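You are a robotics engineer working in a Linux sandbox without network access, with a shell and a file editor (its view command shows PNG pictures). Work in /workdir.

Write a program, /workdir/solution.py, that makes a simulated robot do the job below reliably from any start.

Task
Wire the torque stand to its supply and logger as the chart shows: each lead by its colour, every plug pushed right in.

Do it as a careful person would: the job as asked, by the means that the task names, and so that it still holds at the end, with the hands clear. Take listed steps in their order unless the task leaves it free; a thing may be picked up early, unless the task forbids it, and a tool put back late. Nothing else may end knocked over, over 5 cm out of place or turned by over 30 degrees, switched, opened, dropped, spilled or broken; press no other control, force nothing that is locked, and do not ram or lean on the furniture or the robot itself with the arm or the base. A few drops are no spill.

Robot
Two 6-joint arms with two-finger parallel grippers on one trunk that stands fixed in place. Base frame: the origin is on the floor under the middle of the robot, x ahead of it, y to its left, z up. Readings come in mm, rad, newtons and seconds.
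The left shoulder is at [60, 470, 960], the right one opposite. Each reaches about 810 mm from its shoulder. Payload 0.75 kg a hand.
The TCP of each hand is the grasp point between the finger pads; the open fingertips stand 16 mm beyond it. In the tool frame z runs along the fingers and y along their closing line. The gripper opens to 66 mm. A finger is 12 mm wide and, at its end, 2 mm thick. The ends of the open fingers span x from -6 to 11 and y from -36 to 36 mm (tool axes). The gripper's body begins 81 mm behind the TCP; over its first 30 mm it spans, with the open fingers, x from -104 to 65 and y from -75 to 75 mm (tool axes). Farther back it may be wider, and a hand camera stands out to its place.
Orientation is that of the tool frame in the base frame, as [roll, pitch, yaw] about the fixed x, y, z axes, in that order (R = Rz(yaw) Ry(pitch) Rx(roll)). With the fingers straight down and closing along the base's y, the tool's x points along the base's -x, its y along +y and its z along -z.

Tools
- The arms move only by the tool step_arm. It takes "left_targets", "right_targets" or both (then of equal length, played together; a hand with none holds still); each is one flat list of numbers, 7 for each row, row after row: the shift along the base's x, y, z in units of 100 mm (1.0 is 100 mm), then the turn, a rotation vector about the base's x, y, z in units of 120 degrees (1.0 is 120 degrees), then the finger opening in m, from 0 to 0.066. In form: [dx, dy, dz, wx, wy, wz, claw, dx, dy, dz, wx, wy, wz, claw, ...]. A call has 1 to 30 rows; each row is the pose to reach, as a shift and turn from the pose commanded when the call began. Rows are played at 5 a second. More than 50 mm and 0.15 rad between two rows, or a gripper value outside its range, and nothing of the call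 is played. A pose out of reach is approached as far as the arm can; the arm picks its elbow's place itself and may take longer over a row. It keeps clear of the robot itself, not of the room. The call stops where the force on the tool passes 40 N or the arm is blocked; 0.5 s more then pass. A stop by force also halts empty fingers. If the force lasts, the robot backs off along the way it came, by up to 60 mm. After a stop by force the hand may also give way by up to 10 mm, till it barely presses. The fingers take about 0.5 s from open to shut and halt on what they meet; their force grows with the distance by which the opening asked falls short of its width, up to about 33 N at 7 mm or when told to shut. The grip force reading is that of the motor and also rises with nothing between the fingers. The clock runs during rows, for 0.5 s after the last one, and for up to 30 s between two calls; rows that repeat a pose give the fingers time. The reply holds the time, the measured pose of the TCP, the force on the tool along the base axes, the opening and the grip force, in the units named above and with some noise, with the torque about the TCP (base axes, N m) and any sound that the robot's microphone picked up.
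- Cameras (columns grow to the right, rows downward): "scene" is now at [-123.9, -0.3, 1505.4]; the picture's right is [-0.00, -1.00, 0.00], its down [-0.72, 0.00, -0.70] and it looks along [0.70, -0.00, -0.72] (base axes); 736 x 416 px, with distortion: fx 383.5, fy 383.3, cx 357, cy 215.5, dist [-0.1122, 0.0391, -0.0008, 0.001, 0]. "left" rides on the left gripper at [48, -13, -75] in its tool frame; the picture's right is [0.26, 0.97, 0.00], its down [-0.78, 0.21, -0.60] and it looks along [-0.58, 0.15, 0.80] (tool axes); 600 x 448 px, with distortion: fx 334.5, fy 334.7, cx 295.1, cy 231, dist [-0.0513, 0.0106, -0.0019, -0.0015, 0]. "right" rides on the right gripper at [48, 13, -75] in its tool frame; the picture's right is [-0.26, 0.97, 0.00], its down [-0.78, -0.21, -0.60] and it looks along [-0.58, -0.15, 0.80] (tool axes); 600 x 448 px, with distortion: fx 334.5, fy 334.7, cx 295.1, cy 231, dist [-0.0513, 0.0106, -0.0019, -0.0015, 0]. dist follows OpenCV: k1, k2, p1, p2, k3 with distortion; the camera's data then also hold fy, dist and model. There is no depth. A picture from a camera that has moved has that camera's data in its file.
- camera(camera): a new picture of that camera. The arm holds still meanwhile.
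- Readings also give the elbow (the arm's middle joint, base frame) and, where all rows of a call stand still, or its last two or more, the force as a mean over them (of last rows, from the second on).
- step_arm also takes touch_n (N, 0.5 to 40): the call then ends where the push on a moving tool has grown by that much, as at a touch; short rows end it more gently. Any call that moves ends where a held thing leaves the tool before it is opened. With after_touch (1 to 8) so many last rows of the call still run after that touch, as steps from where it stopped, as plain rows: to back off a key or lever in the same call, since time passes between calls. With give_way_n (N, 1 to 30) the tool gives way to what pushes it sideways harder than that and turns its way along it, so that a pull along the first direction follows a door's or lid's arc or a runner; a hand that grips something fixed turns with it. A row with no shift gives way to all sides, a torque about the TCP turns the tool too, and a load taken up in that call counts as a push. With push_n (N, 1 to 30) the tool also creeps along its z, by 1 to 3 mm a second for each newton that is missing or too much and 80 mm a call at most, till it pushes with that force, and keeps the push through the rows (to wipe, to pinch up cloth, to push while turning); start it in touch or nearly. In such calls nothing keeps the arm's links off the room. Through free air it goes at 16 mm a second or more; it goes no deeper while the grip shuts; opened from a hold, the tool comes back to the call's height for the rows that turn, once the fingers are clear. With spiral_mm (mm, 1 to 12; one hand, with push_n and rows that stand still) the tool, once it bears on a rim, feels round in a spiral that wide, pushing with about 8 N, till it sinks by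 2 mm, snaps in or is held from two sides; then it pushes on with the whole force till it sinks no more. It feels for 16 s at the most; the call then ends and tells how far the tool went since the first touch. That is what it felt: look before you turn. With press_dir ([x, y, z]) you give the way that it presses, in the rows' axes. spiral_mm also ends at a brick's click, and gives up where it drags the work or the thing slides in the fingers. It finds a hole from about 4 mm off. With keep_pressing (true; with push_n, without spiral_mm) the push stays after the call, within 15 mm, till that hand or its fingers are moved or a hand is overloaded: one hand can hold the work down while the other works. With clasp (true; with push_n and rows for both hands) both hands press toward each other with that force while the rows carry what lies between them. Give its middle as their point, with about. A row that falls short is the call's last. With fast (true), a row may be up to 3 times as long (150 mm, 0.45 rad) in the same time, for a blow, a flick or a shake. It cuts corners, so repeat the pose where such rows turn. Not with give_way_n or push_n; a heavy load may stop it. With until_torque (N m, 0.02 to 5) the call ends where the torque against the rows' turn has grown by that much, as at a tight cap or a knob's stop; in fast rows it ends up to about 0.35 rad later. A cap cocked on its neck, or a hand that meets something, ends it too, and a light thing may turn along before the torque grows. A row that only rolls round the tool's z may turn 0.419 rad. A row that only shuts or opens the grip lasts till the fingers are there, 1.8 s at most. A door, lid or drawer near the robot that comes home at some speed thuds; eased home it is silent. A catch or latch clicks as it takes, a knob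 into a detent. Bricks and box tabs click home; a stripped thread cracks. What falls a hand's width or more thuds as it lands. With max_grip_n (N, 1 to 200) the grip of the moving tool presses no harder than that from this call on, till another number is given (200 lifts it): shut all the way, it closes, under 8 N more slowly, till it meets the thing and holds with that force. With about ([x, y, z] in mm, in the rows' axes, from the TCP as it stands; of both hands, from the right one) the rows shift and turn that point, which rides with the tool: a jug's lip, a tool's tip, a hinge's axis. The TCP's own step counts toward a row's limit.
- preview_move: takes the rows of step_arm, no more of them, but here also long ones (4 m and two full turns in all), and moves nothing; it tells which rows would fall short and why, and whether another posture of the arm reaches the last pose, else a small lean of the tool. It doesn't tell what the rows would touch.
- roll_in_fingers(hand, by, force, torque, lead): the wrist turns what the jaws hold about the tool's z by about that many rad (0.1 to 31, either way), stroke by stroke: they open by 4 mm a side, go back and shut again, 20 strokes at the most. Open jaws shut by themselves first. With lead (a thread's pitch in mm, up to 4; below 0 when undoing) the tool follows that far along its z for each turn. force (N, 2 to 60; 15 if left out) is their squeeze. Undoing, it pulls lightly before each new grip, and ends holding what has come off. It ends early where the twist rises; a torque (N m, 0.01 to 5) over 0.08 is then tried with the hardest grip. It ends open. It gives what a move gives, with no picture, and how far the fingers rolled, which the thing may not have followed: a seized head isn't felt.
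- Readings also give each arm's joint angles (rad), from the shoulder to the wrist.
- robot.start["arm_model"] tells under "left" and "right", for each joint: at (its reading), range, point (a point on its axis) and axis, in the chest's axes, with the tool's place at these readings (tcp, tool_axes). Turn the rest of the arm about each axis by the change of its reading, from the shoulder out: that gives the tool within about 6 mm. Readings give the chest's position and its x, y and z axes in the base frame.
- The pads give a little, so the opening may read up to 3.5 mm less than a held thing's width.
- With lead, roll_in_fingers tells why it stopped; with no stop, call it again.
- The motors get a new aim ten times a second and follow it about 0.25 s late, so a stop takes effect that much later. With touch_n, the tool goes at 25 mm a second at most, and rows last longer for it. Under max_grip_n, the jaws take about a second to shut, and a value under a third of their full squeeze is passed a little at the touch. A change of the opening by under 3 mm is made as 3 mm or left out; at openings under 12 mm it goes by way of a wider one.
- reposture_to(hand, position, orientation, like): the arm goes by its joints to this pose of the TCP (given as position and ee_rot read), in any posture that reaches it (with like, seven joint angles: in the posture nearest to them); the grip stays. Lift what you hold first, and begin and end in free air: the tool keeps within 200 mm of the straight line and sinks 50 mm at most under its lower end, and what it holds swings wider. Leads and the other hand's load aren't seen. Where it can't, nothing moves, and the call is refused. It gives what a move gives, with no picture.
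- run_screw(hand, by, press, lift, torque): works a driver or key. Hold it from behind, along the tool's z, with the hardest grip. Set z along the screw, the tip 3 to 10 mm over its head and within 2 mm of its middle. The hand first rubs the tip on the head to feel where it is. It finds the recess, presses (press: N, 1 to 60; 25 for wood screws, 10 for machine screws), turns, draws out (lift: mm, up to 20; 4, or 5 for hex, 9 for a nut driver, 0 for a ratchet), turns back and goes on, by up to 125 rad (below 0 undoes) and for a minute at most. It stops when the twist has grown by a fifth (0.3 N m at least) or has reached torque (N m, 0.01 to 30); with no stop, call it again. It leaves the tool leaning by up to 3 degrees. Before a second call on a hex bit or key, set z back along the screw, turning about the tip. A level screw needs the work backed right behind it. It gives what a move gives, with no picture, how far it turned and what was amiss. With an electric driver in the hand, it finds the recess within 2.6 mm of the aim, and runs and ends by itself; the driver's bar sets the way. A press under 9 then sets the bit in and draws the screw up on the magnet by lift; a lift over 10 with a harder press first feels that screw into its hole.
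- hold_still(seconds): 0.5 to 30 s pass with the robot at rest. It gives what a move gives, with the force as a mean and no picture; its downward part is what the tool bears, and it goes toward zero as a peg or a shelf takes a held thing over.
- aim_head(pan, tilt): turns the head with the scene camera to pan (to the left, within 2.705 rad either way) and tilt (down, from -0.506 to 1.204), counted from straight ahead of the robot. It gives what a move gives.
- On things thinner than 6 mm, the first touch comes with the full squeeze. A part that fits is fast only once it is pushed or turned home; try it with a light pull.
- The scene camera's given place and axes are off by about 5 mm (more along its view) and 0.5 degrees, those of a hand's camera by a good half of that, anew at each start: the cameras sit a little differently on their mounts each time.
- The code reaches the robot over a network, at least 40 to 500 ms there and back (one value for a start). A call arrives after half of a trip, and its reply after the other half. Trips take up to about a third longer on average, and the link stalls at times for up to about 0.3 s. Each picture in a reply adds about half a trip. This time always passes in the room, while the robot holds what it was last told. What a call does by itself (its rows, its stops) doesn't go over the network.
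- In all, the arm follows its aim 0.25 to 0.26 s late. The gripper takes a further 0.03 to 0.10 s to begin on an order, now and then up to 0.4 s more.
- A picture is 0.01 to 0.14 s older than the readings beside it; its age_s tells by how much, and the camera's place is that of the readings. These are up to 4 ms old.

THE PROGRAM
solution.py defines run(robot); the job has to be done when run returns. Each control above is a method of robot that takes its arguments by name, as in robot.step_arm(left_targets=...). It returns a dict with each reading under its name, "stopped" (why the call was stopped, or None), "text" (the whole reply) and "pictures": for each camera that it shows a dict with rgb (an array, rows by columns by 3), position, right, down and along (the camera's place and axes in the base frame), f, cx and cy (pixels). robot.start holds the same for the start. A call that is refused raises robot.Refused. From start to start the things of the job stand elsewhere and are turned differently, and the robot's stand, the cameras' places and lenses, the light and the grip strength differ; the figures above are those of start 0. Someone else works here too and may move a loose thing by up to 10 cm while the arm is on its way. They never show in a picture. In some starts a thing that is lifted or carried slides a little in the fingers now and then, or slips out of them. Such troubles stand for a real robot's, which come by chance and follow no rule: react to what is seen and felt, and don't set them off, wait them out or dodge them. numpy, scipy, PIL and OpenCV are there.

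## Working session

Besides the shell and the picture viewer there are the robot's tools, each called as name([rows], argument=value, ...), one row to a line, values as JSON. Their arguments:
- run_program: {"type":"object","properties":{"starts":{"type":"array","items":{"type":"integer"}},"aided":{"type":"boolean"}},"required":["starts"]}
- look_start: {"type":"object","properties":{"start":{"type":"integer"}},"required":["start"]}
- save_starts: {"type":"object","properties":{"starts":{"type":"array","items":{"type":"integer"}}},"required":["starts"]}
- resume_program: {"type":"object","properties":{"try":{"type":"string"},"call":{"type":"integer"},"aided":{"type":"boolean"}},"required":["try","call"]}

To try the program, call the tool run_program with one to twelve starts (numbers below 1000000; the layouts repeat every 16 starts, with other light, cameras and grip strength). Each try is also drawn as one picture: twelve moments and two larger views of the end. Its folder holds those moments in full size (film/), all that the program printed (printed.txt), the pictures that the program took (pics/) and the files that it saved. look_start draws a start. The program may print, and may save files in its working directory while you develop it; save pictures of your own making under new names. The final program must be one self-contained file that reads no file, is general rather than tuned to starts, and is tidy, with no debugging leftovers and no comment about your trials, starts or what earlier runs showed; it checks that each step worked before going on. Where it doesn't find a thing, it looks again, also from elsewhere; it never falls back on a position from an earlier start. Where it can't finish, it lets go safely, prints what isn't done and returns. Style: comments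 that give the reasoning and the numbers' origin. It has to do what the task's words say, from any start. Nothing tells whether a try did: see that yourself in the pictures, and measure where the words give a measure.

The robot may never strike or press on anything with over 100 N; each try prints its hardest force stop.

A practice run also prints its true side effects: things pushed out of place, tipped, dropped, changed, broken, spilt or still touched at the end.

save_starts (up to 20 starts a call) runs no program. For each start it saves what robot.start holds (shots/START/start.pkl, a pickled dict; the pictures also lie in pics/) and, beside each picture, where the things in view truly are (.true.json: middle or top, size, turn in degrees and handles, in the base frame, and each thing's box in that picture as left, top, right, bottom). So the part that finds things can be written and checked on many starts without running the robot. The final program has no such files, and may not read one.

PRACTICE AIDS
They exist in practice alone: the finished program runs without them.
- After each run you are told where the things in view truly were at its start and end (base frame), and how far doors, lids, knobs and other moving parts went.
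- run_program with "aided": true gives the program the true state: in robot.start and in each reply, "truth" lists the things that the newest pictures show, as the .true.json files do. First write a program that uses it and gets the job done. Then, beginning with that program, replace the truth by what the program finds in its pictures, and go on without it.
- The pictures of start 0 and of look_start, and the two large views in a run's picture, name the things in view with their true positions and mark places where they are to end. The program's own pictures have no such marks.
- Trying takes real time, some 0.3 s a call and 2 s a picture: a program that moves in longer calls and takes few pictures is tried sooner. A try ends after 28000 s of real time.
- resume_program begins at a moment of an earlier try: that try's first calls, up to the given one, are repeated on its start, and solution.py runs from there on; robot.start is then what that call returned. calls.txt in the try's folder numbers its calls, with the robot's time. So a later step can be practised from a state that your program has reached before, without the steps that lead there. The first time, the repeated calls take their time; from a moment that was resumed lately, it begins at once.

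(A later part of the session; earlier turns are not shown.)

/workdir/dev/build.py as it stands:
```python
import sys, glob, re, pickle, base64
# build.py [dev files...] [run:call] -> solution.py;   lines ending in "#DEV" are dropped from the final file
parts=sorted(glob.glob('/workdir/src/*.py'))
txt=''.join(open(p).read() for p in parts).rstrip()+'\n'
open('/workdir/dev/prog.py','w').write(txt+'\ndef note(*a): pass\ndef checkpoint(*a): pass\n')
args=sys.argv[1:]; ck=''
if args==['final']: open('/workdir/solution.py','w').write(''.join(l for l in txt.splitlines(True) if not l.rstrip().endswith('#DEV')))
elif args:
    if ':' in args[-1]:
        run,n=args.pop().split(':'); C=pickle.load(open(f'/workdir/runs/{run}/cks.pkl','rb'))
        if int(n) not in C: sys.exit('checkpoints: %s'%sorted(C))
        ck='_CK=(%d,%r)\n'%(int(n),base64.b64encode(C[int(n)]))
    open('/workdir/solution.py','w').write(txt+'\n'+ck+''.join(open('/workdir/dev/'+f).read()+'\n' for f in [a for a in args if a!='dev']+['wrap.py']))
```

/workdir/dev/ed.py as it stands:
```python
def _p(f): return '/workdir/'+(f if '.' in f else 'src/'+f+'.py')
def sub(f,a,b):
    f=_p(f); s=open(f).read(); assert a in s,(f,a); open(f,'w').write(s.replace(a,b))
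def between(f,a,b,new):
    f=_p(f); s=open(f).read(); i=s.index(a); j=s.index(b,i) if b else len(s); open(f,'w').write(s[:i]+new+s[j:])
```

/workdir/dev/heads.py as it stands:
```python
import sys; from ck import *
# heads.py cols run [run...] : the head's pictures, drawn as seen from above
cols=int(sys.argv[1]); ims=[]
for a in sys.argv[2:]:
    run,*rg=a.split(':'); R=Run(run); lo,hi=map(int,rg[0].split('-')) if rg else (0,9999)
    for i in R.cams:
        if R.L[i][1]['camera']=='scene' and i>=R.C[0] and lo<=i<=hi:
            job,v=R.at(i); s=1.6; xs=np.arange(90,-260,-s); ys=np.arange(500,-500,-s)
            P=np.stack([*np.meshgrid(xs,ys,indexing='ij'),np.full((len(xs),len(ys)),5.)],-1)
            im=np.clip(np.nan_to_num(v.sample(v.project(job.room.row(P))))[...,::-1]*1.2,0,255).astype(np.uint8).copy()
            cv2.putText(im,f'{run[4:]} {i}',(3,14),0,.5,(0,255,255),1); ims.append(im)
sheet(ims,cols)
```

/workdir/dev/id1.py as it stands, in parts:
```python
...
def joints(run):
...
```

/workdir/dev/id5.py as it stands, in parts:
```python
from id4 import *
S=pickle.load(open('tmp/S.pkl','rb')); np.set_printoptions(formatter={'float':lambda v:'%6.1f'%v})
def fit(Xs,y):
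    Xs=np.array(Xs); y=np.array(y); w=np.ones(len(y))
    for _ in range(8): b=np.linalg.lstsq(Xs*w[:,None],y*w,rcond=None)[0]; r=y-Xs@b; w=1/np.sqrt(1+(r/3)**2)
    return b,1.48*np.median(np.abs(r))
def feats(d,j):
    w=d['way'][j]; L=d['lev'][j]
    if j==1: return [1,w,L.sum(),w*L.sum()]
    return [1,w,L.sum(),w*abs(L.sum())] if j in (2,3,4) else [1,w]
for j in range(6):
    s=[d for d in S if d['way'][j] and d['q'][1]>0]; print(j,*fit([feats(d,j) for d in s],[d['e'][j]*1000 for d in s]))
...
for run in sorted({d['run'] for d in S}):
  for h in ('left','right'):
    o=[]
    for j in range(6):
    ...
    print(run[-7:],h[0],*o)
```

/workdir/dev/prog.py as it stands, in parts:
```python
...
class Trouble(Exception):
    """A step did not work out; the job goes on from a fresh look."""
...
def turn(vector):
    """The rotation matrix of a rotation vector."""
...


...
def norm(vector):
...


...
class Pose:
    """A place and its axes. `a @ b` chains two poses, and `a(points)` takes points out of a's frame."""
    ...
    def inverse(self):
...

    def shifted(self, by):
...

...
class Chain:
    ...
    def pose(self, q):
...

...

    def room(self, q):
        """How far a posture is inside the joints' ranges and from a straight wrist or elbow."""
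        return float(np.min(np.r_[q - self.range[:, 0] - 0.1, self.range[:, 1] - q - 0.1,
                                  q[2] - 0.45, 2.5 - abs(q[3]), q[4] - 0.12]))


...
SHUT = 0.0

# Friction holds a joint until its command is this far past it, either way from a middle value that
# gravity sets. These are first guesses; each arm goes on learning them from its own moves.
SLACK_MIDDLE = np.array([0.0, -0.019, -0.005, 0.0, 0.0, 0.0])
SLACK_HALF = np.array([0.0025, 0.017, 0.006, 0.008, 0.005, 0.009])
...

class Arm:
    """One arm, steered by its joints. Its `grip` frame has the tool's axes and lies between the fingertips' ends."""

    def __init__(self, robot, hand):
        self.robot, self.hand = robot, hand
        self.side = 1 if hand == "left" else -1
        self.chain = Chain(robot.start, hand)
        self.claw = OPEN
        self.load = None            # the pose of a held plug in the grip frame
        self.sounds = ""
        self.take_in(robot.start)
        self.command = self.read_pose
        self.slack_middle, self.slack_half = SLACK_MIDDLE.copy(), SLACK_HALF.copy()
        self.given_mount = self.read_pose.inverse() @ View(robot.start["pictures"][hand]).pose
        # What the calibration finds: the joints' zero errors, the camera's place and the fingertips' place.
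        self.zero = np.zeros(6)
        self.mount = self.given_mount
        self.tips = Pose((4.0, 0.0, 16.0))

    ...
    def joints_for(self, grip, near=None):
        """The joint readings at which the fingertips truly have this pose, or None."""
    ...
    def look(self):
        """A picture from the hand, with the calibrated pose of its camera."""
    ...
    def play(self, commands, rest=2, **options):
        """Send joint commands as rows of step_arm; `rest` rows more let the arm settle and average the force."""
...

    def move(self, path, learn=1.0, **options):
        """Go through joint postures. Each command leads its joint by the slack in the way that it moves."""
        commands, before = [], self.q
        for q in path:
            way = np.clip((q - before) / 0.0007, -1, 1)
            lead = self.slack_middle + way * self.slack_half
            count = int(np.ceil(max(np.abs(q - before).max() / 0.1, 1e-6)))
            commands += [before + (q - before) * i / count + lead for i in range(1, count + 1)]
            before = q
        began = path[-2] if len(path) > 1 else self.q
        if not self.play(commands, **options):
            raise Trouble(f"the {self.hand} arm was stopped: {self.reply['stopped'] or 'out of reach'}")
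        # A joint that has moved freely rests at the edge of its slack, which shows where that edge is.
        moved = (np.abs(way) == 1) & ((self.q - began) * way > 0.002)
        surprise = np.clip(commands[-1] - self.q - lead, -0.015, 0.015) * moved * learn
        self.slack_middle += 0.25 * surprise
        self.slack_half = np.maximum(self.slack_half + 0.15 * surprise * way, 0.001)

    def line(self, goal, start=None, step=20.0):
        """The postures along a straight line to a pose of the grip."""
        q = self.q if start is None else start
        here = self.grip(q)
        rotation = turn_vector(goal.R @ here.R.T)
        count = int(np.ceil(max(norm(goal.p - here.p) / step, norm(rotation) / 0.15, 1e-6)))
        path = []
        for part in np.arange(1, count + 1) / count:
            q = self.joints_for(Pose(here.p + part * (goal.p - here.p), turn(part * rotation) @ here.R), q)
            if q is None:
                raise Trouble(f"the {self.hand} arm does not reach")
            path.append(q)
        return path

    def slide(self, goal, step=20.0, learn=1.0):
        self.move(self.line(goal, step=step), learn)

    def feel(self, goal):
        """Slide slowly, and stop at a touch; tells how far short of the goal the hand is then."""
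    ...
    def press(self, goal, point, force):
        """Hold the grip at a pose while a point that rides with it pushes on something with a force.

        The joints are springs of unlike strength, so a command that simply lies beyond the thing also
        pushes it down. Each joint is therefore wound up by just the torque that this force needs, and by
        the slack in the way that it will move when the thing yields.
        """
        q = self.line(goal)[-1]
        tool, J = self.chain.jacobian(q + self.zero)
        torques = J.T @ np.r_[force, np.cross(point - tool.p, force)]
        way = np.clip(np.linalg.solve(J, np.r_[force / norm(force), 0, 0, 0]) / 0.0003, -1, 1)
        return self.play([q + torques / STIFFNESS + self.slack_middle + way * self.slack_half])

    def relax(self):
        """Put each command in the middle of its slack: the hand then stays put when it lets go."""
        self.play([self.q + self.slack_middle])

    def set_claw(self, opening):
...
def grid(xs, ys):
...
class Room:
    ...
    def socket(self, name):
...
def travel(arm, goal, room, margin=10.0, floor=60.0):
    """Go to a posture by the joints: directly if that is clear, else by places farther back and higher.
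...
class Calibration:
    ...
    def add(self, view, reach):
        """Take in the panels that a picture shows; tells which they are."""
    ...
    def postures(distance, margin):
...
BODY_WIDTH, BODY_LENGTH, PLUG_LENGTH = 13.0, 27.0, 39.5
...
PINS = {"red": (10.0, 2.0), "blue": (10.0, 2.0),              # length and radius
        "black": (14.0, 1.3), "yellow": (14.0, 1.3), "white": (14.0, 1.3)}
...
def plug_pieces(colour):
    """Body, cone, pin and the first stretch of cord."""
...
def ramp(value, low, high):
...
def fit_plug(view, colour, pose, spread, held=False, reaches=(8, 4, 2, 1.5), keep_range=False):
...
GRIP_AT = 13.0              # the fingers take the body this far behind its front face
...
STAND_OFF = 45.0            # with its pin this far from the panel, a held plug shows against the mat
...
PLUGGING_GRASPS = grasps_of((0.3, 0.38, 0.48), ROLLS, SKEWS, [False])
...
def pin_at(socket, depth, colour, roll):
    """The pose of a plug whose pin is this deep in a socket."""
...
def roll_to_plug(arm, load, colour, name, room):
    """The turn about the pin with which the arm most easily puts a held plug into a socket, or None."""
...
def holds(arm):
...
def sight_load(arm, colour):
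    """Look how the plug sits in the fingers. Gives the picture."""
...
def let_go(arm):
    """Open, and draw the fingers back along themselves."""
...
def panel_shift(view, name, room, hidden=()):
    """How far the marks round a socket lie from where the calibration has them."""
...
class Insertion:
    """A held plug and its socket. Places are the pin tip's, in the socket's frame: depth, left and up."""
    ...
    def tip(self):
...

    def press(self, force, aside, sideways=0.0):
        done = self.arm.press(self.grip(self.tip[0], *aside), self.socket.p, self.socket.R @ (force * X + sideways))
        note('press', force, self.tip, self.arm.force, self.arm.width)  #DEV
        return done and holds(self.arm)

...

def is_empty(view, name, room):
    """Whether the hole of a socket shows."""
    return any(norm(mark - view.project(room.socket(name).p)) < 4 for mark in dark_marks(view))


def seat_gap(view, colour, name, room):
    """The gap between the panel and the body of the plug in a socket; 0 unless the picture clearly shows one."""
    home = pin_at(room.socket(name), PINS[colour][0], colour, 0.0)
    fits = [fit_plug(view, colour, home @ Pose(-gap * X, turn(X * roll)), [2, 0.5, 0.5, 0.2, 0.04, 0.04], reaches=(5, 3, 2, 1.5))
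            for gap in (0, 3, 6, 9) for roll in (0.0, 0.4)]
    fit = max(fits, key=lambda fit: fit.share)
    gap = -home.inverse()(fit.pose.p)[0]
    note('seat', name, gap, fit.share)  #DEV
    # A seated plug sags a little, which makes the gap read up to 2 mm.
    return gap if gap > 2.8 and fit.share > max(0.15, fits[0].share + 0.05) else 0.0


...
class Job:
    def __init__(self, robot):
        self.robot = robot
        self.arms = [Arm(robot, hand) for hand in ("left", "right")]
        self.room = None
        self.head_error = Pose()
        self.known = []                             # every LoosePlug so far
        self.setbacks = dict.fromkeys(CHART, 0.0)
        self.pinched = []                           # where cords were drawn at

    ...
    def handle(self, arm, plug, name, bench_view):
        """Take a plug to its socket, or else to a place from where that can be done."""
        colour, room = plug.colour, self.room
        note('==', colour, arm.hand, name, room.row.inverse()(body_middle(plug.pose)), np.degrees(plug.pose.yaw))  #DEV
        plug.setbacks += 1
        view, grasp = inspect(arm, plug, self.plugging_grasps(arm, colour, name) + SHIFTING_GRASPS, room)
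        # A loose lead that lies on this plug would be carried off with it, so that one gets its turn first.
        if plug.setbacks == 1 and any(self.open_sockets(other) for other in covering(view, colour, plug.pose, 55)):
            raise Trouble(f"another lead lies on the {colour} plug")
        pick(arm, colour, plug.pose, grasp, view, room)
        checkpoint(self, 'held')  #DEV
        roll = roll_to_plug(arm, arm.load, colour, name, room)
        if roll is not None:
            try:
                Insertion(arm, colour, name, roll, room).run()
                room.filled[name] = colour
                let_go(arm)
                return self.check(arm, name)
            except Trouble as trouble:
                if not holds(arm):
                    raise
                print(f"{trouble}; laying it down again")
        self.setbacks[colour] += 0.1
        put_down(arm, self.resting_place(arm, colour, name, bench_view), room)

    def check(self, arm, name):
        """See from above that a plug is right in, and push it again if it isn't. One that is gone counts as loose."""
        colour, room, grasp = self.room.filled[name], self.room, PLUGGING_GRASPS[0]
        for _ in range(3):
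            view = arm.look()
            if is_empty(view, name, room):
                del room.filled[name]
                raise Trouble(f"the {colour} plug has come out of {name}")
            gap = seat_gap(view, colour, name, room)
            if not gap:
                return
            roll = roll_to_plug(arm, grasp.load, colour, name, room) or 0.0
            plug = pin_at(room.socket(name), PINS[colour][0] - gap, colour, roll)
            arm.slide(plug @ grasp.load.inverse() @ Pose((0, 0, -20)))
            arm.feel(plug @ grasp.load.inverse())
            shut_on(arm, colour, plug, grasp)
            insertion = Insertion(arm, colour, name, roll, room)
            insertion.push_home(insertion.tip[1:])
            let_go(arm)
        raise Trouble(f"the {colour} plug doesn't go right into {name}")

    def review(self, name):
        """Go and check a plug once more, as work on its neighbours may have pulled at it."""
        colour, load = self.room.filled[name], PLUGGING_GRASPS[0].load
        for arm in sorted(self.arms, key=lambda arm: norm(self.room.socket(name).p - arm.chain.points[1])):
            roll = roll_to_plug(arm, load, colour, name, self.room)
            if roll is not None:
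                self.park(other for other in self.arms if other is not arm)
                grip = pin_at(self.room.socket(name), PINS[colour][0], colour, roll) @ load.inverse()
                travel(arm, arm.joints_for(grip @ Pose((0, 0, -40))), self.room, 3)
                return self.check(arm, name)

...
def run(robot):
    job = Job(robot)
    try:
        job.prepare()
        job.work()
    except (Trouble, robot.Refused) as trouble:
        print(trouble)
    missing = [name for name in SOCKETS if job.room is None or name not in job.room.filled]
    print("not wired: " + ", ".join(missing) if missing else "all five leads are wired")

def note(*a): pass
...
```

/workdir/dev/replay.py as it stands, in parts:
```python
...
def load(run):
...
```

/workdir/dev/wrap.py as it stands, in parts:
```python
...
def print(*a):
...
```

View /workdir/tmp/a.png

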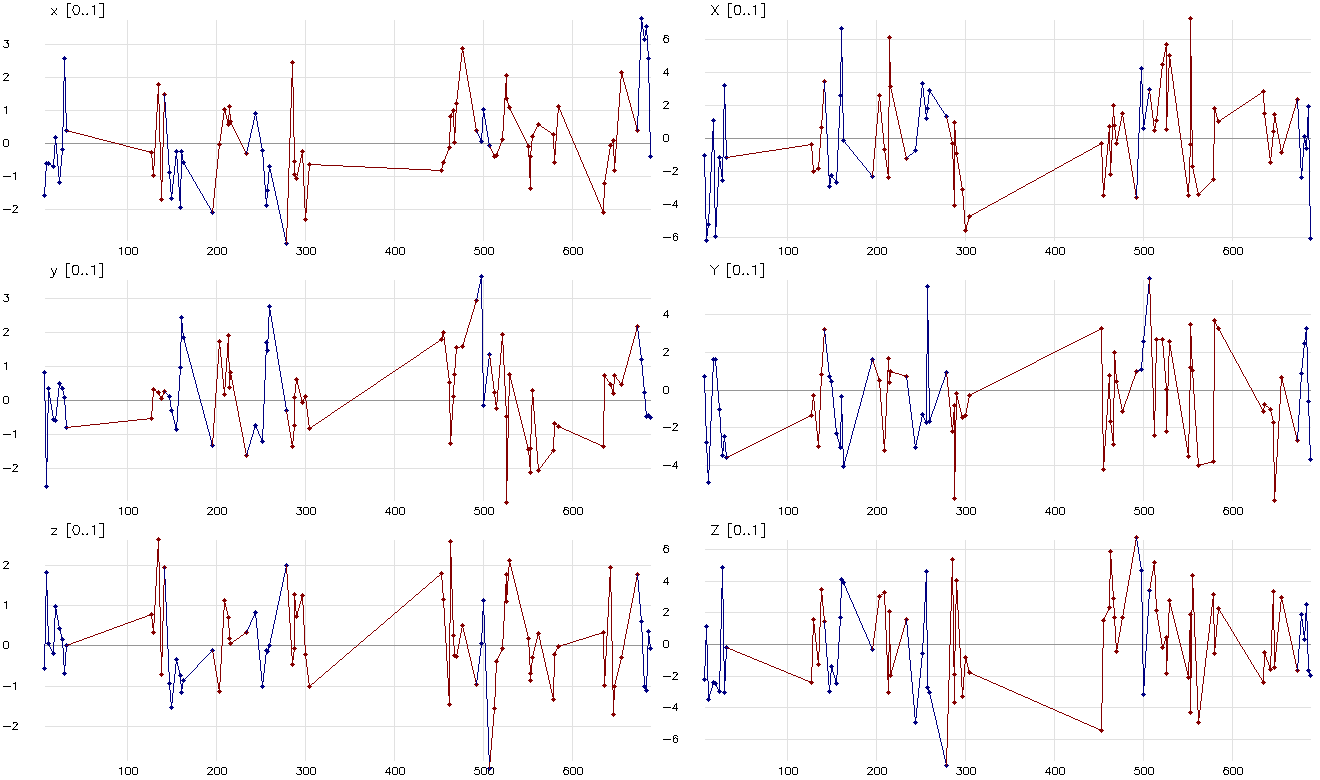

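```bash
cd /workdir; show(){ awk -v a=$2 -v b=$3 '{n=substr($1,2)+0; if(n>=a&&n<=b) print}' runs/$1/out.txt | grep -v '^\[[0-9]*\]   ' | grep -v ' step \|landing' | cut -c1-120; }; show 021_start6 561 680 | grep -v 'press 8'; echo; show 021_start6 709 800 | grep -v 'press 8'; python3 - <<'P'
import pickle,numpy as np
for s in (0,1,5,6,8,12):
    L=pickle.load(open(f'/workdir/runs/021_start{s}/log.pkl','rb')); print(s,[np.median([e[2][h+'_grasp_force'] for e in L if h+'_width' in e[2] and 11<e[2][h+'_width']<13]) for h in ('left','right')])
P
```

```text
[561] == yellow right LOGGER CH 2 [ -55.  -104.     6.5] 78.00
[563] hover [-3.48 -0.81  0.  ] 5.36 (0.38, -0.15, 0.0, False)
[565] hover [-1.45 -0.01  2.15] 0.96 (0.3, 0.0, 0.2, False)
[567] near [-0.23  0.18 -1.1 ] 0.98 z 7.86 offset 0
[570] down [-0.18 -0.35 -0.47] [-4.86 -3.67  1.99]
[571] shut 11.90
[573] load [0.55 0.08 0.43] [0.33 0.25 0.54] 0.89  11.90
[575] load [ 0.07 -0.02  0.02] [0.03 0.18 0.14] 0.87  11.90
[578] load [-0.09  0.04 -0.18] [ 0.45  0.3  -0.  ] 0.84  11.90
[578] marks [ 0.13 -0.51] [ 0.17 -0.37]
[583] RANGE -0.14
[591] MISS [0. 0.] [-1.97 -4.67]
[598] MISS [0. 0.] [-0.24 -3.63]
[605] MISS [0. 0.] [ 0.18 -3.75]
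[612] MISS [0. 0.] [ 0.4  -2.99]
[620] press 12 [ 0.69 -0.8  -3.08] [-12.78  -0.85  -1.69] 11.90
[621] press 15 [ 0.78 -0.8  -2.99] [-15.12  -1.15  -2.9 ] 11.90
[621] MISS [0. 0.] [-0.76 -3.77]
[630] press 12 [ 0.75 -4.31 -4.1 ] [-13.79  -3.14  -2.52] 11.90
[630] MISS [0. 0.] [-4.36 -5.11]
[633] load [-0.59 -0.21 -0.65] [ 0.68  0.29 -0.86] 0.88  11.90
[636] load [-0.06  0.01 -0.17] [0.37 0.39 0.01] 0.86  11.90
[636] marks [ 0.22 -0.42] [ 0.27 -0.31]
[641] RANGE 0.19
[648] MISS [0. 0.] [-2.07 -3.6 ]
[657] press 12 [ 1.03 -1.13 -2.57] [-10.03  -0.63  -0.36] 11.90
[658] press 15 [ 1.12 -1.06 -2.52] [-15.03  -2.63  -0.58] 11.90
[658] MISS [0. 0.] [-1.1  -2.47]
[668] press 12 [ 1.65  0.32 -1.38] [-12.29  -2.22   4.12] 11.90
[669] press 15 [ 2.38 -0.01 -1.02] [-16.82  -2.21   4.35] 11.90
[670] press 18 [ 8.1  -0.05  1.34] [-8.86  0.38 -5.45] 11.90
[671] press 21 [12.24 -0.03  0.95] [-15.08  -1.69  -1.13] 11.90
[672] TEXT heard: snap
[672] press 24 [15.37 -0.19  0.68] [-23.48  -3.75   5.19] 11.90
[673] press 27 [15.55 -0.18  0.34] [-30.81  -5.78   8.94] 11.90
[677] seat LOGGER CH 2 0.93 0.99

[709] == white right LOGGER CH 3 [-113.   -233.22    6.5 ] 98.31
[711] hover [-0.24  0.22  0.  ] -0.05 (0.38, 0.0, 0.0, False)
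[713] near [-0.05 -0.32  0.39] 0.97 z 7.01 offset 0
[716] down [-0.83 -0.62 -0.23] [1.05 0.06 1.67]
[717] shut 11.90
[719] load [0.14 0.04 0.12] [0.43 0.13 0.17] 0.94  11.90
[721] load [0.03 0.02 0.01] [-0.08  0.09  0.2 ] 0.92  11.90
[724] load [0.09 0.08 0.08] [0.13 0.03 0.05] 0.61  11.90
[724] marks [ 0.09 -0.54] [ 0.21 -0.42] [ 0.25 -0.32] [ 0.24 -0.32]
[729] RANGE 0.26
[737] MISS [0. 0.] [-0.48 -2.64]
[744] MISS [0. 0.] [-0.3  -2.21]
[752] press 12 [ 0.87  0.32 -1.48] [-12.22  -0.69   5.6 ] 11.90
[753] press 15 [ 1.19  0.29 -1.33] [-15.48  -0.77   4.37] 11.90
[753] MISS [0. 0.] [ 0.36 -1.34]
[761] MISS [0.  0.5] [-1.7  -2.94]
[769] MISS [0.  0.5] [ 0.29 -1.95]
[779] press 12 [ 4.46  0.16 -0.31] [-10.76  -1.35  -0.2 ] 11.90
[780] press 15 [ 7.4   0.11 -0.24] [-9.75 -0.49 -3.57] 11.90
[781] press 18 [ 8.71 -0.16 -0.41] [-15.35   0.24  -1.43] 11.90
[782] press 21 [10.52  0.17 -0.75] [-19.73  -1.96   0.15] 11.90
[783] TEXT heard: snap
[783] press 24 [13.48 -0.23 -0.37] [-17.74  -0.85  -1.31] 11.90
[784] press 27 [13.94 -0.04 -0.49] [-30.86  -1.4    2.71] 11.90
[788] seat LOGGER CH 3 1.43 0.41
[792] == white right STAND TORQUE [-147.  -232.     6.5] 48.00
[794] hover [ 0.03 -7.06  0.  ] 3.72 (0.38, 0.0, 0.0, False)
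[796] near [-0.25 -0.22  0.24] 0.97 z 6.79 offset 0
[799] down [ 0.75 -0.17 -0.23] [0.5  0.18 1.74]
[800] shut 11.90
0 [np.float64(33.0), np.float64(33.0)]
1 [np.float64(30.0), np.float64(30.1)]
5 [np.float64(32.9), np.float64(33.1)]
6 [np.float64(26.0), np.float64(26.0)]
8 [np.float64(33.0), np.float64(33.0)]
12 [np.float64(33.0), np.float64(33.0)]
```

```bash
cd /workdir; for s in 0 1 5 6 8 12; do tail -1 runs/021_start$s/out.txt; tail -1 runs/021_start$s/calls.txt; done; python3 dev/build.py; python3 dev/heads.py 2 021_start6
```

```text
[700] real 1188.72 cpu 47.54
700 1111.9 s reposture_to
[601] real 1277.08 cpu 51.88
601 1167.1 s camera
[554] real 1019.43 cpu 39.56
554 970.0 s reposture_to
[925] real 1677.77 cpu 47.96
925 1421.7 s camera
[542] real 957.58 cpu 37.97
542 967.5 s reposture_to
[641] real 1164.47 cpu 41.10
641 1139.2 s reposture_to
```

View /workdir/tmp/a.png

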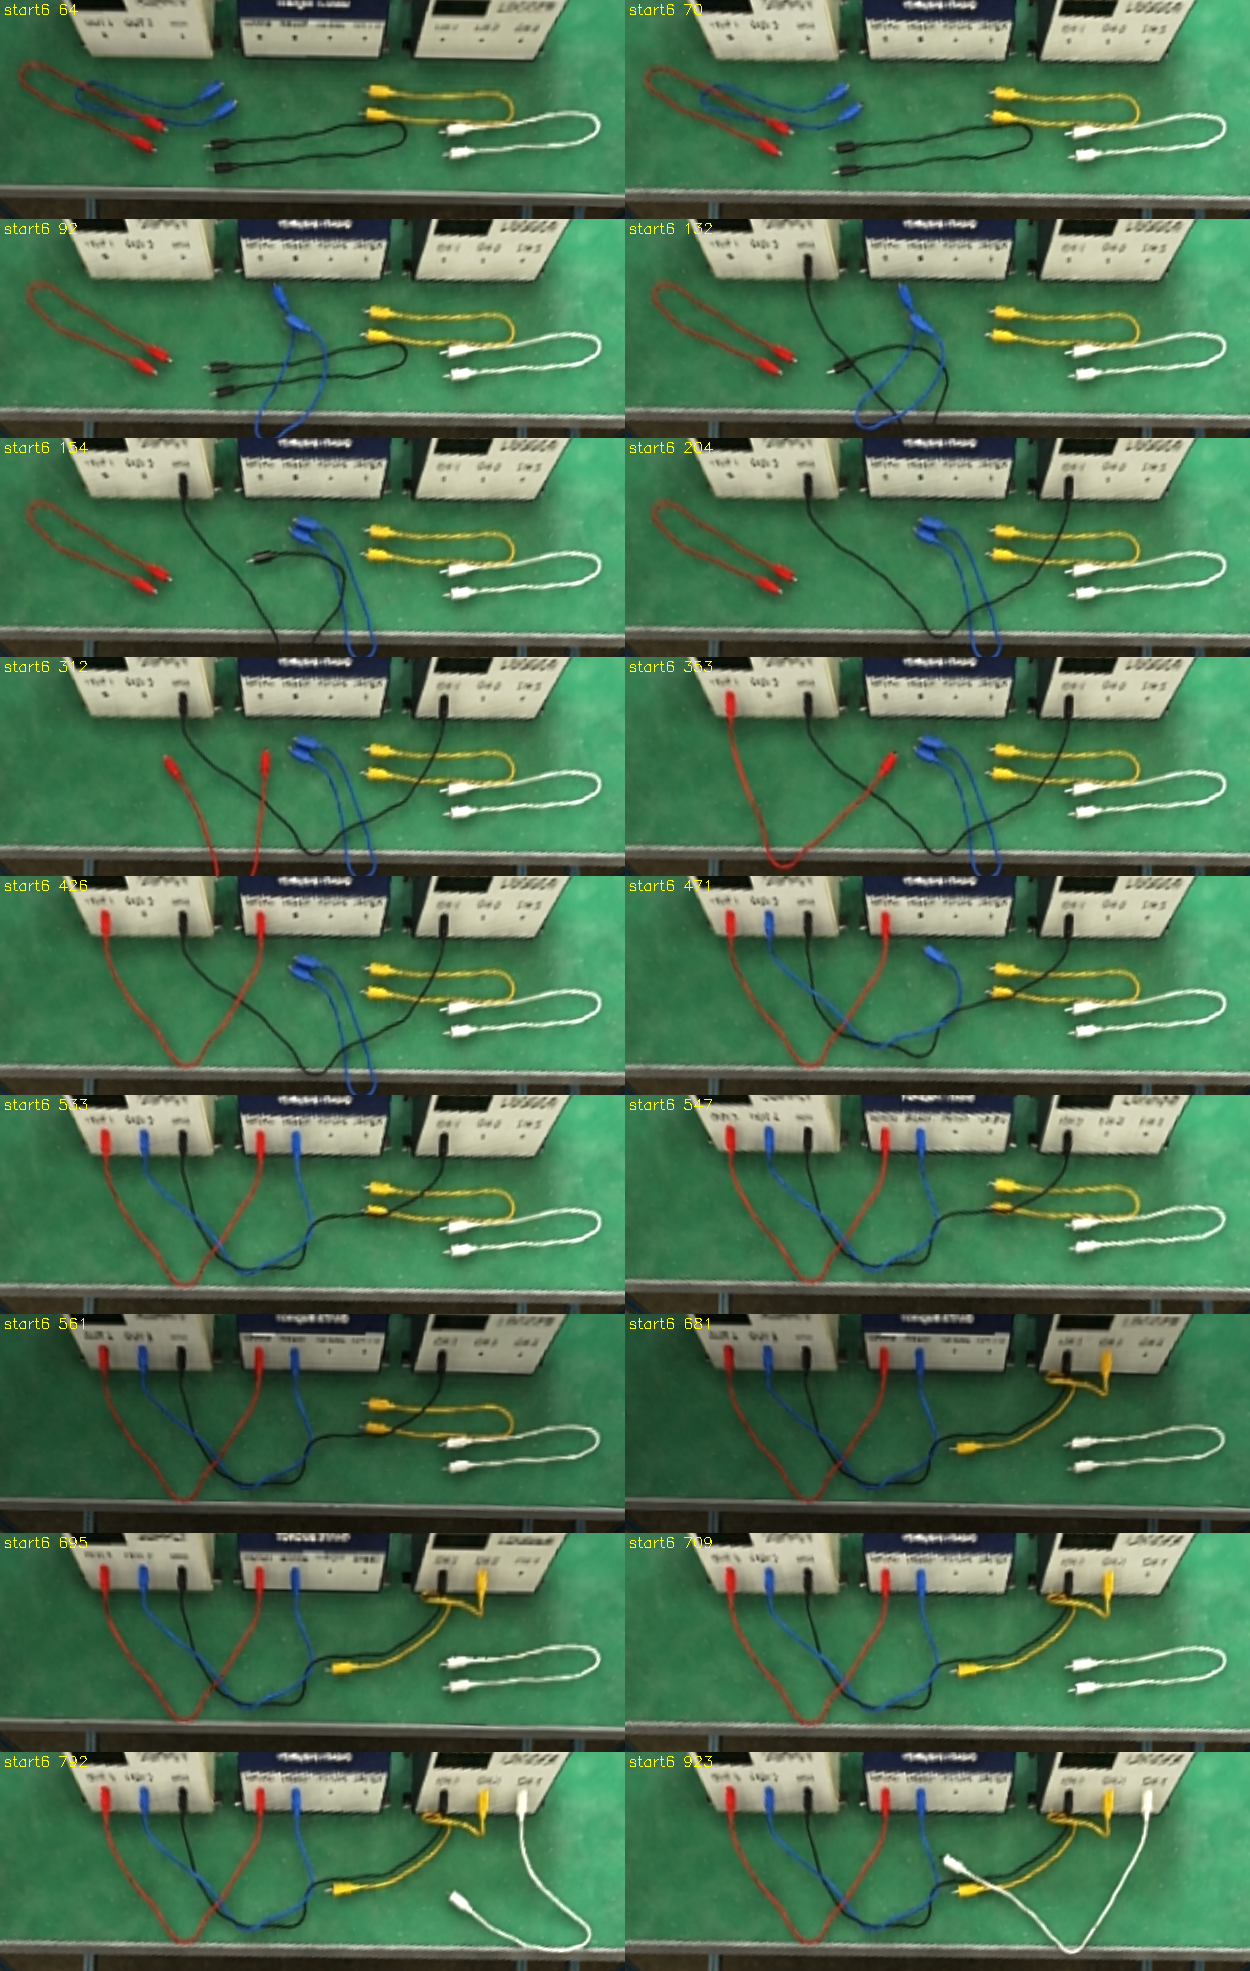

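```bash
cd /workdir; cat > dev/id7.py <<'P'
from id1 import *
from id4 import levers
from id5 import fit
S=pickle.load(open('tmp/S.pkl','rb')); print()
s=[d for d in S if d['way'][1]]
for name,w in (('e+2w',[1/3,2/3,0]),('w',[0,1,0]),('e+w',[.5,.5,0]),('all',[1/3,1/3,1/3])):
    for way in (-1,1): print(name,way,*fit([[1,-d['lev'][1]@w] for d in s if d['way'][1]==way],[d['e'][1]*1000 for d in s if d['way'][1]==way]))
for j in (0,2,3,4,5): print(j,[fit([[1] for d in S if d['way'][j]==way],[d['e'][j]*1000 for d in S if d['way'][j]==way])[0] for way in (-1,1)])
for run in sorted(glob.glob('runs/021_*')):
    D,A=joints(run)
    for h in A:
        P=[d for d in D if d['hand']==h and d['F'][0]<-9 and 11<d['width']<13 and d['rows']==3]; o=[]
        for j in range(5):
            t=np.array([d['tau'][j] for d in P]); e=np.array([(d['c']-d['q'])[j] for d in P])*1000
            if j in (0,3): sg=np.sign(np.median(t)); t,e=t*sg,e*sg
            b,r=fit(np.c_[t*0+1,t],e); o.append('%5.1f %4.0f (%.1f)'%(b[0],1000/b[1],r))
        print(run[-7:],h[0],len(P),*o,sep=' | ')
P
PYTHONPATH=$PYTHONPATH:dev python3 dev/id7.py | tail -26
```

```text
e+2w -1 [  -8.3  -97.4] 3.4095701407489067
e+2w 1 [   5.4  -25.8] 3.168588010851379
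w -1 [   1.3 -101.7] 3.9449819464851266
w 1 [   5.4  -21.4] 3.1854612427711904
e+w -1 [ -12.9  -94.8] 3.3380363786341305
e+w 1 [   5.4  -28.6] 3.1838506071867974
all -1 [  -8.3  -96.1] 3.3653992036568203
all 1 [   5.8  -26.3] 3.240236406313163
0 [array([  -2.7]), array([   2.5])]
2 [array([ -12.4]), array([   2.0])]
3 [array([  -3.2]), array([   1.0])]
4 [array([  -3.4]), array([   2.7])]
5 [array([  -1.5]), array([   3.4])]
_start0 | l | 64 |   1.9  151 (2.7) |  -7.7  384 (1.7) |  -8.1  384 (3.5) |  -0.1   69 (5.1) |   4.3  140 (3.2)
_start0 | r | 44 |   0.1  148 (2.0) |  -8.2  314 (1.6) |  -3.9  353 (3.6) |   3.8   75 (2.7) |   3.3  159 (3.5)
_start1 | l | 28 |   3.0  164 (2.0) |  -6.3  358 (2.3) | -11.4  470 (2.4) |  -4.5   58 (3.8) |   3.6  162 (3.7)
_start1 | r | 37 |   3.1  148 (1.7) |  -7.8  315 (1.5) |  -1.5  282 (1.9) |  -1.1   70 (3.9) |  -0.9  334 (3.0)
start12 | l | 43 |   3.2  159 (2.1) |  -6.2  368 (1.7) | -10.1  479 (3.4) |   5.5   84 (4.1) |   4.0  177 (3.7)
start12 | r | 47 |   2.6  154 (2.0) |  -5.7  292 (2.4) |  -9.0  431 (2.6) |   0.1   69 (4.7) |   1.4  188 (2.7)
_start5 | l | 44 |   1.9  151 (1.3) |  -5.9  315 (1.5) |  -9.1  415 (4.2) |  -2.6   62 (3.2) |   1.9  211 (3.4)
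_start5 | r | 36 |   2.0  147 (2.7) |  -7.7  394 (2.0) |  -9.5  414 (2.9) |   1.9   84 (3.0) |   4.6  176 (2.8)
_start6 | l | 72 |   2.5  143 (2.8) |  -6.8  285 (2.6) |  -7.6  383 (3.9) |  -2.5   62 (2.1) |   5.7  149 (3.6)
_start6 | r | 50 |   0.1  145 (3.0) | -12.7  932 (4.1) |  -7.2  371 (3.2) |   3.5   82 (4.0) |  -0.4  235 (2.6)
_start8 | l | 52 |   1.0  141 (2.5) |  -3.2  268 (2.7) |  -8.5  354 (3.5) |   0.5   71 (3.1) |  10.6  130 (4.5)
_start8 | r | 42 |   5.0  169 (3.1) |  -2.4  233 (2.3) |  -9.9  403 (5.9) |   2.7   82 (7.6) |   3.2  168 (4.5)
```

```bash
cd /workdir; show(){ awk -v a=$2 -v b=$3 '{n=substr($1,2)+0; if(n>=a&&n<=b) print}' runs/$1/out.txt | grep -v '^\[[0-9]*\]   ' | grep -v ' step \|landing' | cut -c1-120; }; show 021_start8 385 430; grep -h "press 3[024]" runs/021_start*/out.txt | wc -l; for s in 0 1 5 6 8 12; do echo -n "$s: "; grep -A1 "snap" runs/021_start$s/out.txt | grep press | awk '{printf "%s ",$3}'; echo; done; python3 dev/v.py 021_start8 1.3 4 150,80,300,300 390-428
```

```text
[385] == black left SUPPLY MON [-95.    0.    6.5] 72.00
[387] hover [-0.18 -4.68  0.  ] 0.81 (0.3, -0.3, -0.2, False)
[389] near [-0.22 -0.54 -0.55] 0.71 z 5.99 offset 0
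[392] down [-0.82 -0.22  0.13] [-0.05 -1.9   7.81]
[395] shut 12.20
[397] load [0.14 0.13 0.1 ] [ 0.6  -0.01  1.01] 0.41  12.20
[399] load [ 0.57 -0.03  0.48] [0.3  0.1  0.46] 0.52  12.20
[402] load [-0.57  0.17 -0.56] [0.75 0.   0.43] 0.36  12.20
[402] marks [-0.04 -0.3 ] [-0.04 -0.18] [ 0.06 -0.19] [0.04 0.04]
[407] press 8 [-0.04 -7.06 -0.97] [-11.17   1.9    0.94] 12.20
[407] RANGE -0.24
[414] press 8 [4.01 0.2  1.94] [-5.31  1.84  0.33] 11.80
[415] press 12 [5.24 0.24 3.76] [-11.99   2.51  -0.7 ] 11.80
[416] press 15 [5.46 0.29 3.69] [-15.45   2.12   0.86] 11.80
[417] press 18 [6.65 0.91 3.58] [-19.91   3.88   3.21] 11.80
[418] press 21 [7.73 0.97 3.22] [-22.35   3.67   2.16] 11.80
[419] press 24 [9.24 1.04 2.42] [-23.56   1.35   1.95] 11.80
[420] press 27 [10.11  0.62  2.  ] [-26.05   1.29   0.58] 11.80
[421] press 30 [10.49  0.68  1.88] [-27.85   2.06   1.66] 11.80
[422] press 32 [11.83  0.55  2.15] [-29.17   2.93  -0.33] 11.80
[423] press 34 [14.67  0.68  2.32] [-29.85   2.48  -0.65] 11.80
[427] seat SUPPLY MON 4.63 0.77
74
0: 34 34 18 21 24 18 30 30 30 34 
1: 21 27 18 27 27 18 21 30 18 
5: 30 30 21 27 21 27 30 21 27 24 
6: 21 32 21 30 24 30 24 24 
8: 27 27 24 30 24 24 32 30 30 
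12: 30 24 24 30 21 24 24 30 24 24 
```

View /workdir/tmp/a.png

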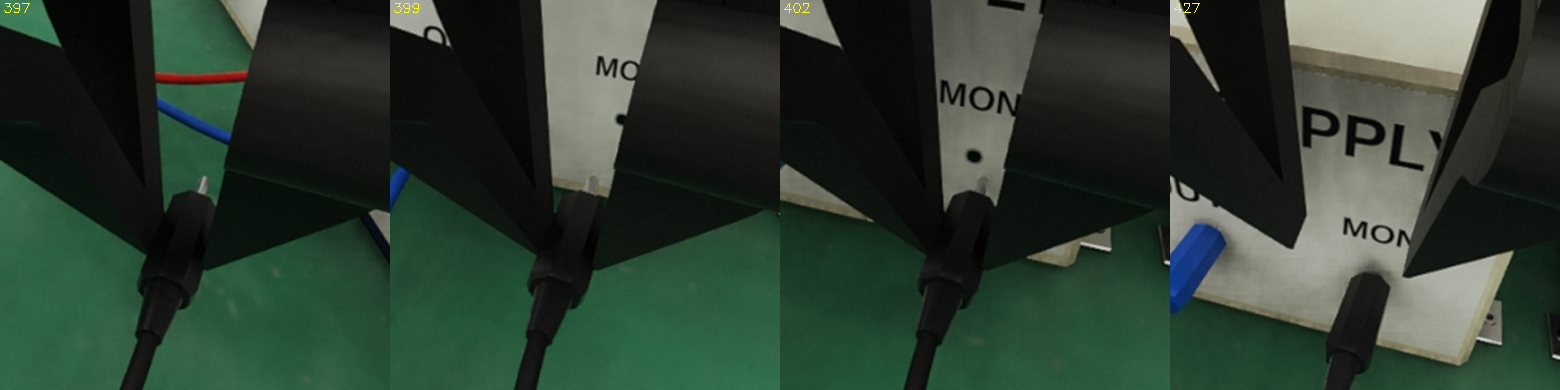

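```bash
cd /workdir; cp -r src bak/src3; cat > /tmp/e.py <<'P'
from ed import *
sub('20_geom','''    def room(self, q):''','''    def lever(self, q):
        """How far the forearm's middle is out in front of the shoulder's axis."""
        links = self.links(q)
        middle = (links[2](self.points[2]) + links[4](self.points[4])) / 2
        return np.cross(middle - links[1](self.points[1]), links[1].R @ self.axes[1])[2]

    def room(self, q):''')
between('30_arm','# Friction holds a joint','class Arm','''# Friction holds a joint until its command is this far past it: the first row for moving backward, the second
# for moving forward. At the shoulder both grow with the weight's lever, in mm. Fitted to the readings of free moves.
SLACK = np.array([[-2.6, -12.9, -12.4, -2.5, -3.2, -2.0], [2.6, 5.4, 2.0, 1.5, 2.8, 3.0]]) / 1000
SLACK_BY_LEVER = np.outer([-95.0, -28.6], np.eye(6)[1]) / 1e6
STIFFNESS = np.array([150, 310, 390, 70, 165, 70]) * 1000.0         # N mm per rad beyond that, from pushes on a panel


''')
sub('30_arm','''        self.slack_middle, self.slack_half = SLACK_MIDDLE.copy(), SLACK_HALF.copy()
''','''        self.slack_error = np.zeros((2, 6))         # learnt from this arm's own moves
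''')
between('30_arm','    def move(self','    def line(self','''    def lead(self, q, way):
        """How far a command has to lead each joint: `way` is 1 to move it forward, -1 backward and 0 to leave it be."""
        backward, forward = SLACK + SLACK_BY_LEVER * self.chain.lever(q) + self.slack_error
        return (forward + backward + way * (forward - backward)) / 2

    def move(self, path, learn=0.15, **options):
        """Go through joint postures. `learn` is the share of the last one's error that goes into the known slack."""
        commands, before = [], self.q
        for q in path:
            way = np.clip((q - before) / 0.0007, -1, 1)
            count = int(np.ceil(max(np.abs(q - before).max() / 0.1, 1e-6)))
            commands += [part + self.lead(part, way) for part in np.linspace(before, q, count + 1)[1:]]
            before = q
        began = path[-2] if len(path) > 1 else self.q
        if not self.play(commands, **options):
            raise Trouble(f"the {self.hand} arm was stopped: {self.reply['stopped'] or 'out of reach'}")
        # A joint that has moved freely rests at the edge of its slack, which shows where that edge is.
        moved = (np.abs(way) == 1) & ((self.q - began) * way > 0.002)
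        self.slack_error += learn * np.clip(path[-1] - self.q, -0.008, 0.008) * moved * [way < 0, way > 0]
        self.slack_error = np.clip(self.slack_error, -0.008, 0.008)

''')
sub('30_arm','def slide(self, goal, step=20.0, learn=1.0):\n        self.move(self.line(goal, step=step), learn)','def slide(self, goal, learn=0.15):\n        self.move(self.line(goal), learn)')
sub('30_arm','self.slack_middle + way * self.slack_half])','self.lead(q, way)])')
sub('30_arm','self.play([self.q + self.slack_middle])','self.play([self.q + self.lead(self.q, 0)])')

between('85_hand','    def press(self, force, aside','def is_empty','''    def press(self, force, aside):
        done = self.arm.press(self.grip(self.tip[0], *aside), self.socket.p, force * self.socket.R[:, 0])
        note('press', force, self.tip, self.arm.force, self.arm.width)  #DEV
        return done and self.arm.width > 3

    def touch(self, aside):
        """Set the pin lightly against the panel. A run-up has all joints moving before it gets there. Gives the depth."""
        for depth, learn in ((-13, 0.15), (-8.5, 0.3), (-4, 0.3), (1.2, 0.0)):
            self.arm.slide(self.grip(depth, *aside), learn)
            note('step', depth, self.tip, self.arm.force)  #DEV
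        for _ in range(4):
            before = self.tip[0]
            if not self.press(7, aside) or self.tip[0] < before + 0.5 or self.tip[0] > 3 > norm(aside):
                break
        return self.tip[0]

    def back_off(self, depth):
        self.arm.relax()
        self.arm.slide(self.arm.grip().shifted((depth - self.tip[0]) * self.socket.R[:, 0]), learn=0.0)

    def line_up(self):
        """Look at plug and socket together, and feel the panel beside the socket."""
        arm, beside = self.arm, (-6.0 * self.arm.side, 0.0)
        arm.slide(self.grip(-18, *beside))
        view = sight_load(arm, self.colour)
        hidden = [(arm.grip(view.q) @ arm.load)(piece) for piece in plug_pieces(self.colour)[:3]]
        self.socket = self.room.socket(self.name).shifted(panel_shift(view, self.name, self.room, hidden))
        # The camera tells the ray to the pin well, but not how far along it the pin is; the touch does.
        error = self.touch(beside) - 0.2
        note('RANGE', error)  #DEV
        ray = arm.load(self.pin * X) - (arm.tips.inverse() @ arm.mount).p
        arm.load = arm.load.shifted(-ray * error / (ray @ arm.load.R[:, 0]))

    def push_home(self, aside):
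        """Push harder step by step, and once more after the socket's snap. Tells whether that was heard."""
        self.arm.sounds = ""
        for force in range(11, 33, 3):
            home = "snap" in self.arm.sounds
            went_on = self.press(force, aside)
            off = self.tip - np.r_[0, aside]
            # A pin that is still on the rim gains nothing from more force; it would only turn in the fingers.
            if home or not went_on or norm(off[1:]) > 3.5 or (force >= 14 and off[0] < 1.6):
                break
        return "snap" in self.arm.sounds

    def run(self):
        """Put the pin into the socket. Tells whether it snapped home; if not, it is in at least half way."""
        travel(self.arm, self.arm.joints_for(self.grip(-STAND_OFF, 0, 0)), self.room, 3)
        for _ in range(2):
            sight_load(self.arm, self.colour)
            self.line_up()
            # Where the hole may be. Its height is the less sure, and a miss rules out a millimetre round it.
            places = grid(np.arange(-2, 2.1, 0.25), np.arange(-4, 4.1, 0.25))
            chance = 1 / (1 + (places[:, 0] / 0.7) ** 2 + (places[:, 1] / 1.3) ** 2) ** 2
            covered = np.linalg.norm(places[:, None] - places, axis=2) < 1.0
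            for _ in range(5):
                self.back_off(-16)
                aside = places[(covered @ chance).argmax()]
                depth, tried = self.touch(aside), self.tip[1:]
                if depth > 0.5:
                    snapped = self.push_home(tried if depth > 1.5 else aside)
                    if snapped or (self.tip[0] > self.pin / 2 and norm(self.tip[1:] - tried) < 3.5):
                        return snapped
                note('MISS', aside, tried)  #DEV
                chance *= 0.05 + ramp(np.linalg.norm(places - tried, axis=1), 0.8, 1.6)
                if self.tip[0] > 3 or not holds(self.arm):
                    break
            self.back_off(-32)
        raise Trouble(f"the {self.colour} plug doesn't go into {self.name}")


def press_from_behind(arm, colour, name, gap, room):
    """Push on a plug that stands off its panel. On the cone the fingers bear on the body's back and can't slide."""
    load = Pose(PLUGGING_GRASPS[0].load((BODY_LENGTH + 9 - GRIP_AT) * X), PLUGGING_GRASPS[0].load.R)     # 7 mm of finger, 2 spare
    roll = roll_to_plug(arm, load, colour, name, room) or 0.0
    plug = pin_at(room.socket(name), PINS[colour][0] - gap, colour, roll)
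    grip = plug @ load.inverse()
    arm.slide(grip @ Pose((0, 0, -22)))
    if arm.feel(grip) > 5:
        raise Trouble(f"something is in the way behind the {colour} plug")
    arm.set_claw(SHUT)
    note('behind', arm.width)  #DEV
    arm.load = arm.grip().inverse() @ plug
    snapped = arm.width > 3 and Insertion(arm, colour, name, roll, room).push_home((0, 0))
    let_go(arm)
    return snapped


''')
between('85_hand','def seat_gap',None,'''def seat_gap(view, colour, name, room):
    """The gap between the panel and the body of the plug in a socket; 0 where the picture doesn't show the plug well."""
    home = pin_at(room.socket(name), PINS[colour][0], colour, 0.0)
    fit = max((fit_plug(view, colour, home @ Pose(-gap * X, turn(X * roll)), [2, 0.5, 0.5, 0.2, 0.04, 0.04], reaches=(5, 3, 2, 1.5))
               for gap in (0, 3, 6, 9) for roll in (0.0, 0.4)), key=lambda fit: fit.share)
    gap = -home.inverse()(fit.pose.p)[0]
    note('seat', name, gap, fit.share)  #DEV
    return max(gap, 0.0) if fit.share > 0.25 else 0.0
''')
sub('90_job','''                Insertion(arm, colour, name, roll, room).run()
                room.filled[name] = colour
''','''                if Insertion(arm, colour, name, roll, room).run():
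                    self.home.add(name)
                room.filled[name] = colour
''')
sub('90_job','''        self.pinched = []''','''        self.home = set()                           # the sockets whose plugs are known to be right in
        self.pinched = []''')
between('90_job','    def check(self','    def review(','''    def check(self, arm, name):
        """See from above that a plug is right in, and push it again if it isn't. One that is gone counts as loose."""
        colour, room = self.room.filled[name], self.room
        for pushes in range(3):
            view = arm.look()
            if is_empty(view, name, room):
                del room.filled[name]
                self.home.discard(name)
                raise Trouble(f"the {colour} plug has come out of {name}")
            # A plug that hasn't snapped in stands off by over 4 mm; one that has sags, which reads as up to 3.
            gap = seat_gap(view, colour, name, room)
            if gap < 3.5 and (pushes or name in self.home):
                return self.home.add(name)
            self.home.discard(name)
            if pushes < 2:
                press_from_behind(arm, colour, name, gap, room)
        raise Trouble(f"the {colour} plug doesn't go right into {name}")

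''')
sub('90_job',"if job.room is None or name not in job.room.filled]","if name not in job.home]")
P
cd dev; PYTHONPATH=$PYTHONPATH:. python3 /tmp/e.py; cd ..
cat > dev/g2.py <<'P'
# weak first pushes on the first two plugs, then stop after four
_ph=Insertion.push_home; _n=[0]
def _weak(self,aside):
    if holds(self.arm) and len(self.room.filled)<2:
        for force in (11,14,17):
            self.press(force,aside)
            if self.tip[0]>self.pin/2+0.1: break
        return False
    return _ph(self,aside)
Insertion.push_home=_weak
MOST_STEPS=5
P
python3 dev/build.py g2.py
```

```text
(no output)
```

run_program(starts=[4])

```text
start 4: the program ran to its end; ended at 573 s after 333 calls; force stops 0; side effects: none; picture: runs/023_start4/film.png
truly, at the start (base frame, mm): red lead middle [331.0, 461.0, 743.0]; red plug middle [319.0, 329.0, 746.0], turned 3.0 degrees; red plug middle [356.0, 331.0, 746.0], turned 3.0 degrees; blue lead middle [429.0, 393.0, 743.0]; blue plug middle [405.0, 258.0, 746.0], turned -2.0 degrees; blue plug middle [443.0, 256.0, 746.0], turned -2.0 degrees; black lead middle [362.0, 72.0, 742.0]; black plug middle [310.0, 231.0, 746.0], turned 12.0 degrees; black plug middle [348.0, 239.0, 746.0], turned 12.0 degrees; yellow lead middle [442.0, -258.0, 743.0]; yellow plug middle [388.0, -148.0, 746.0], turned 31.0 degrees; yellow plug middle [420.0, -128.0, 746.0], turned 31.0 degrees; white lead middle [340.0, -354.0, 743.0]; white plug middle [322.0, -221.0, 746.0], turned 0.0 degrees; white plug middle [360.0, -221.0, 746.0], turned 0.0 degrees
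truly, at the end (base frame, mm): red lead middle [312.0, 269.0, 753.0]; red plug middle [394.0, 128.0, 747.0], turned 68.0 degrees; red plug middle [457.0, 369.0, 783.0], turned 90.0 degrees; blue lead middle [429.0, 393.0, 743.0]; blue plug middle [405.0, 258.0, 746.0], turned -2.0 degrees; blue plug middle [443.0, 256.0, 746.0], turned -2.0 degrees; black lead middle [362.0, 72.0, 742.0]; black plug middle [275.0, 217.0, 746.0], turned 36.0 degrees; black plug middle [347.0, 238.0, 746.0], turned 14.0 degrees; yellow lead middle [442.0, -258.0, 743.0]; yellow plug middle [388.0, -148.0, 746.0], turned 31.0 degrees; yellow plug middle [420.0, -128.0, 746.0], turned 31.0 degrees; white lead middle [354.0, -122.0, 760.0]; white plug middle [462.0, 23.0, 782.0], turned -89.0 degrees; white plug middle [456.0, -270.0, 782.0], turned -91.0 degrees
not wired: SUPPLY OUT 2, SUPPLY MON, STAND MOTOR, STAND BRAKE, STAND SPEED, LOGGER CH 1, LOGGER CH 2, LOGGER CH 3
```

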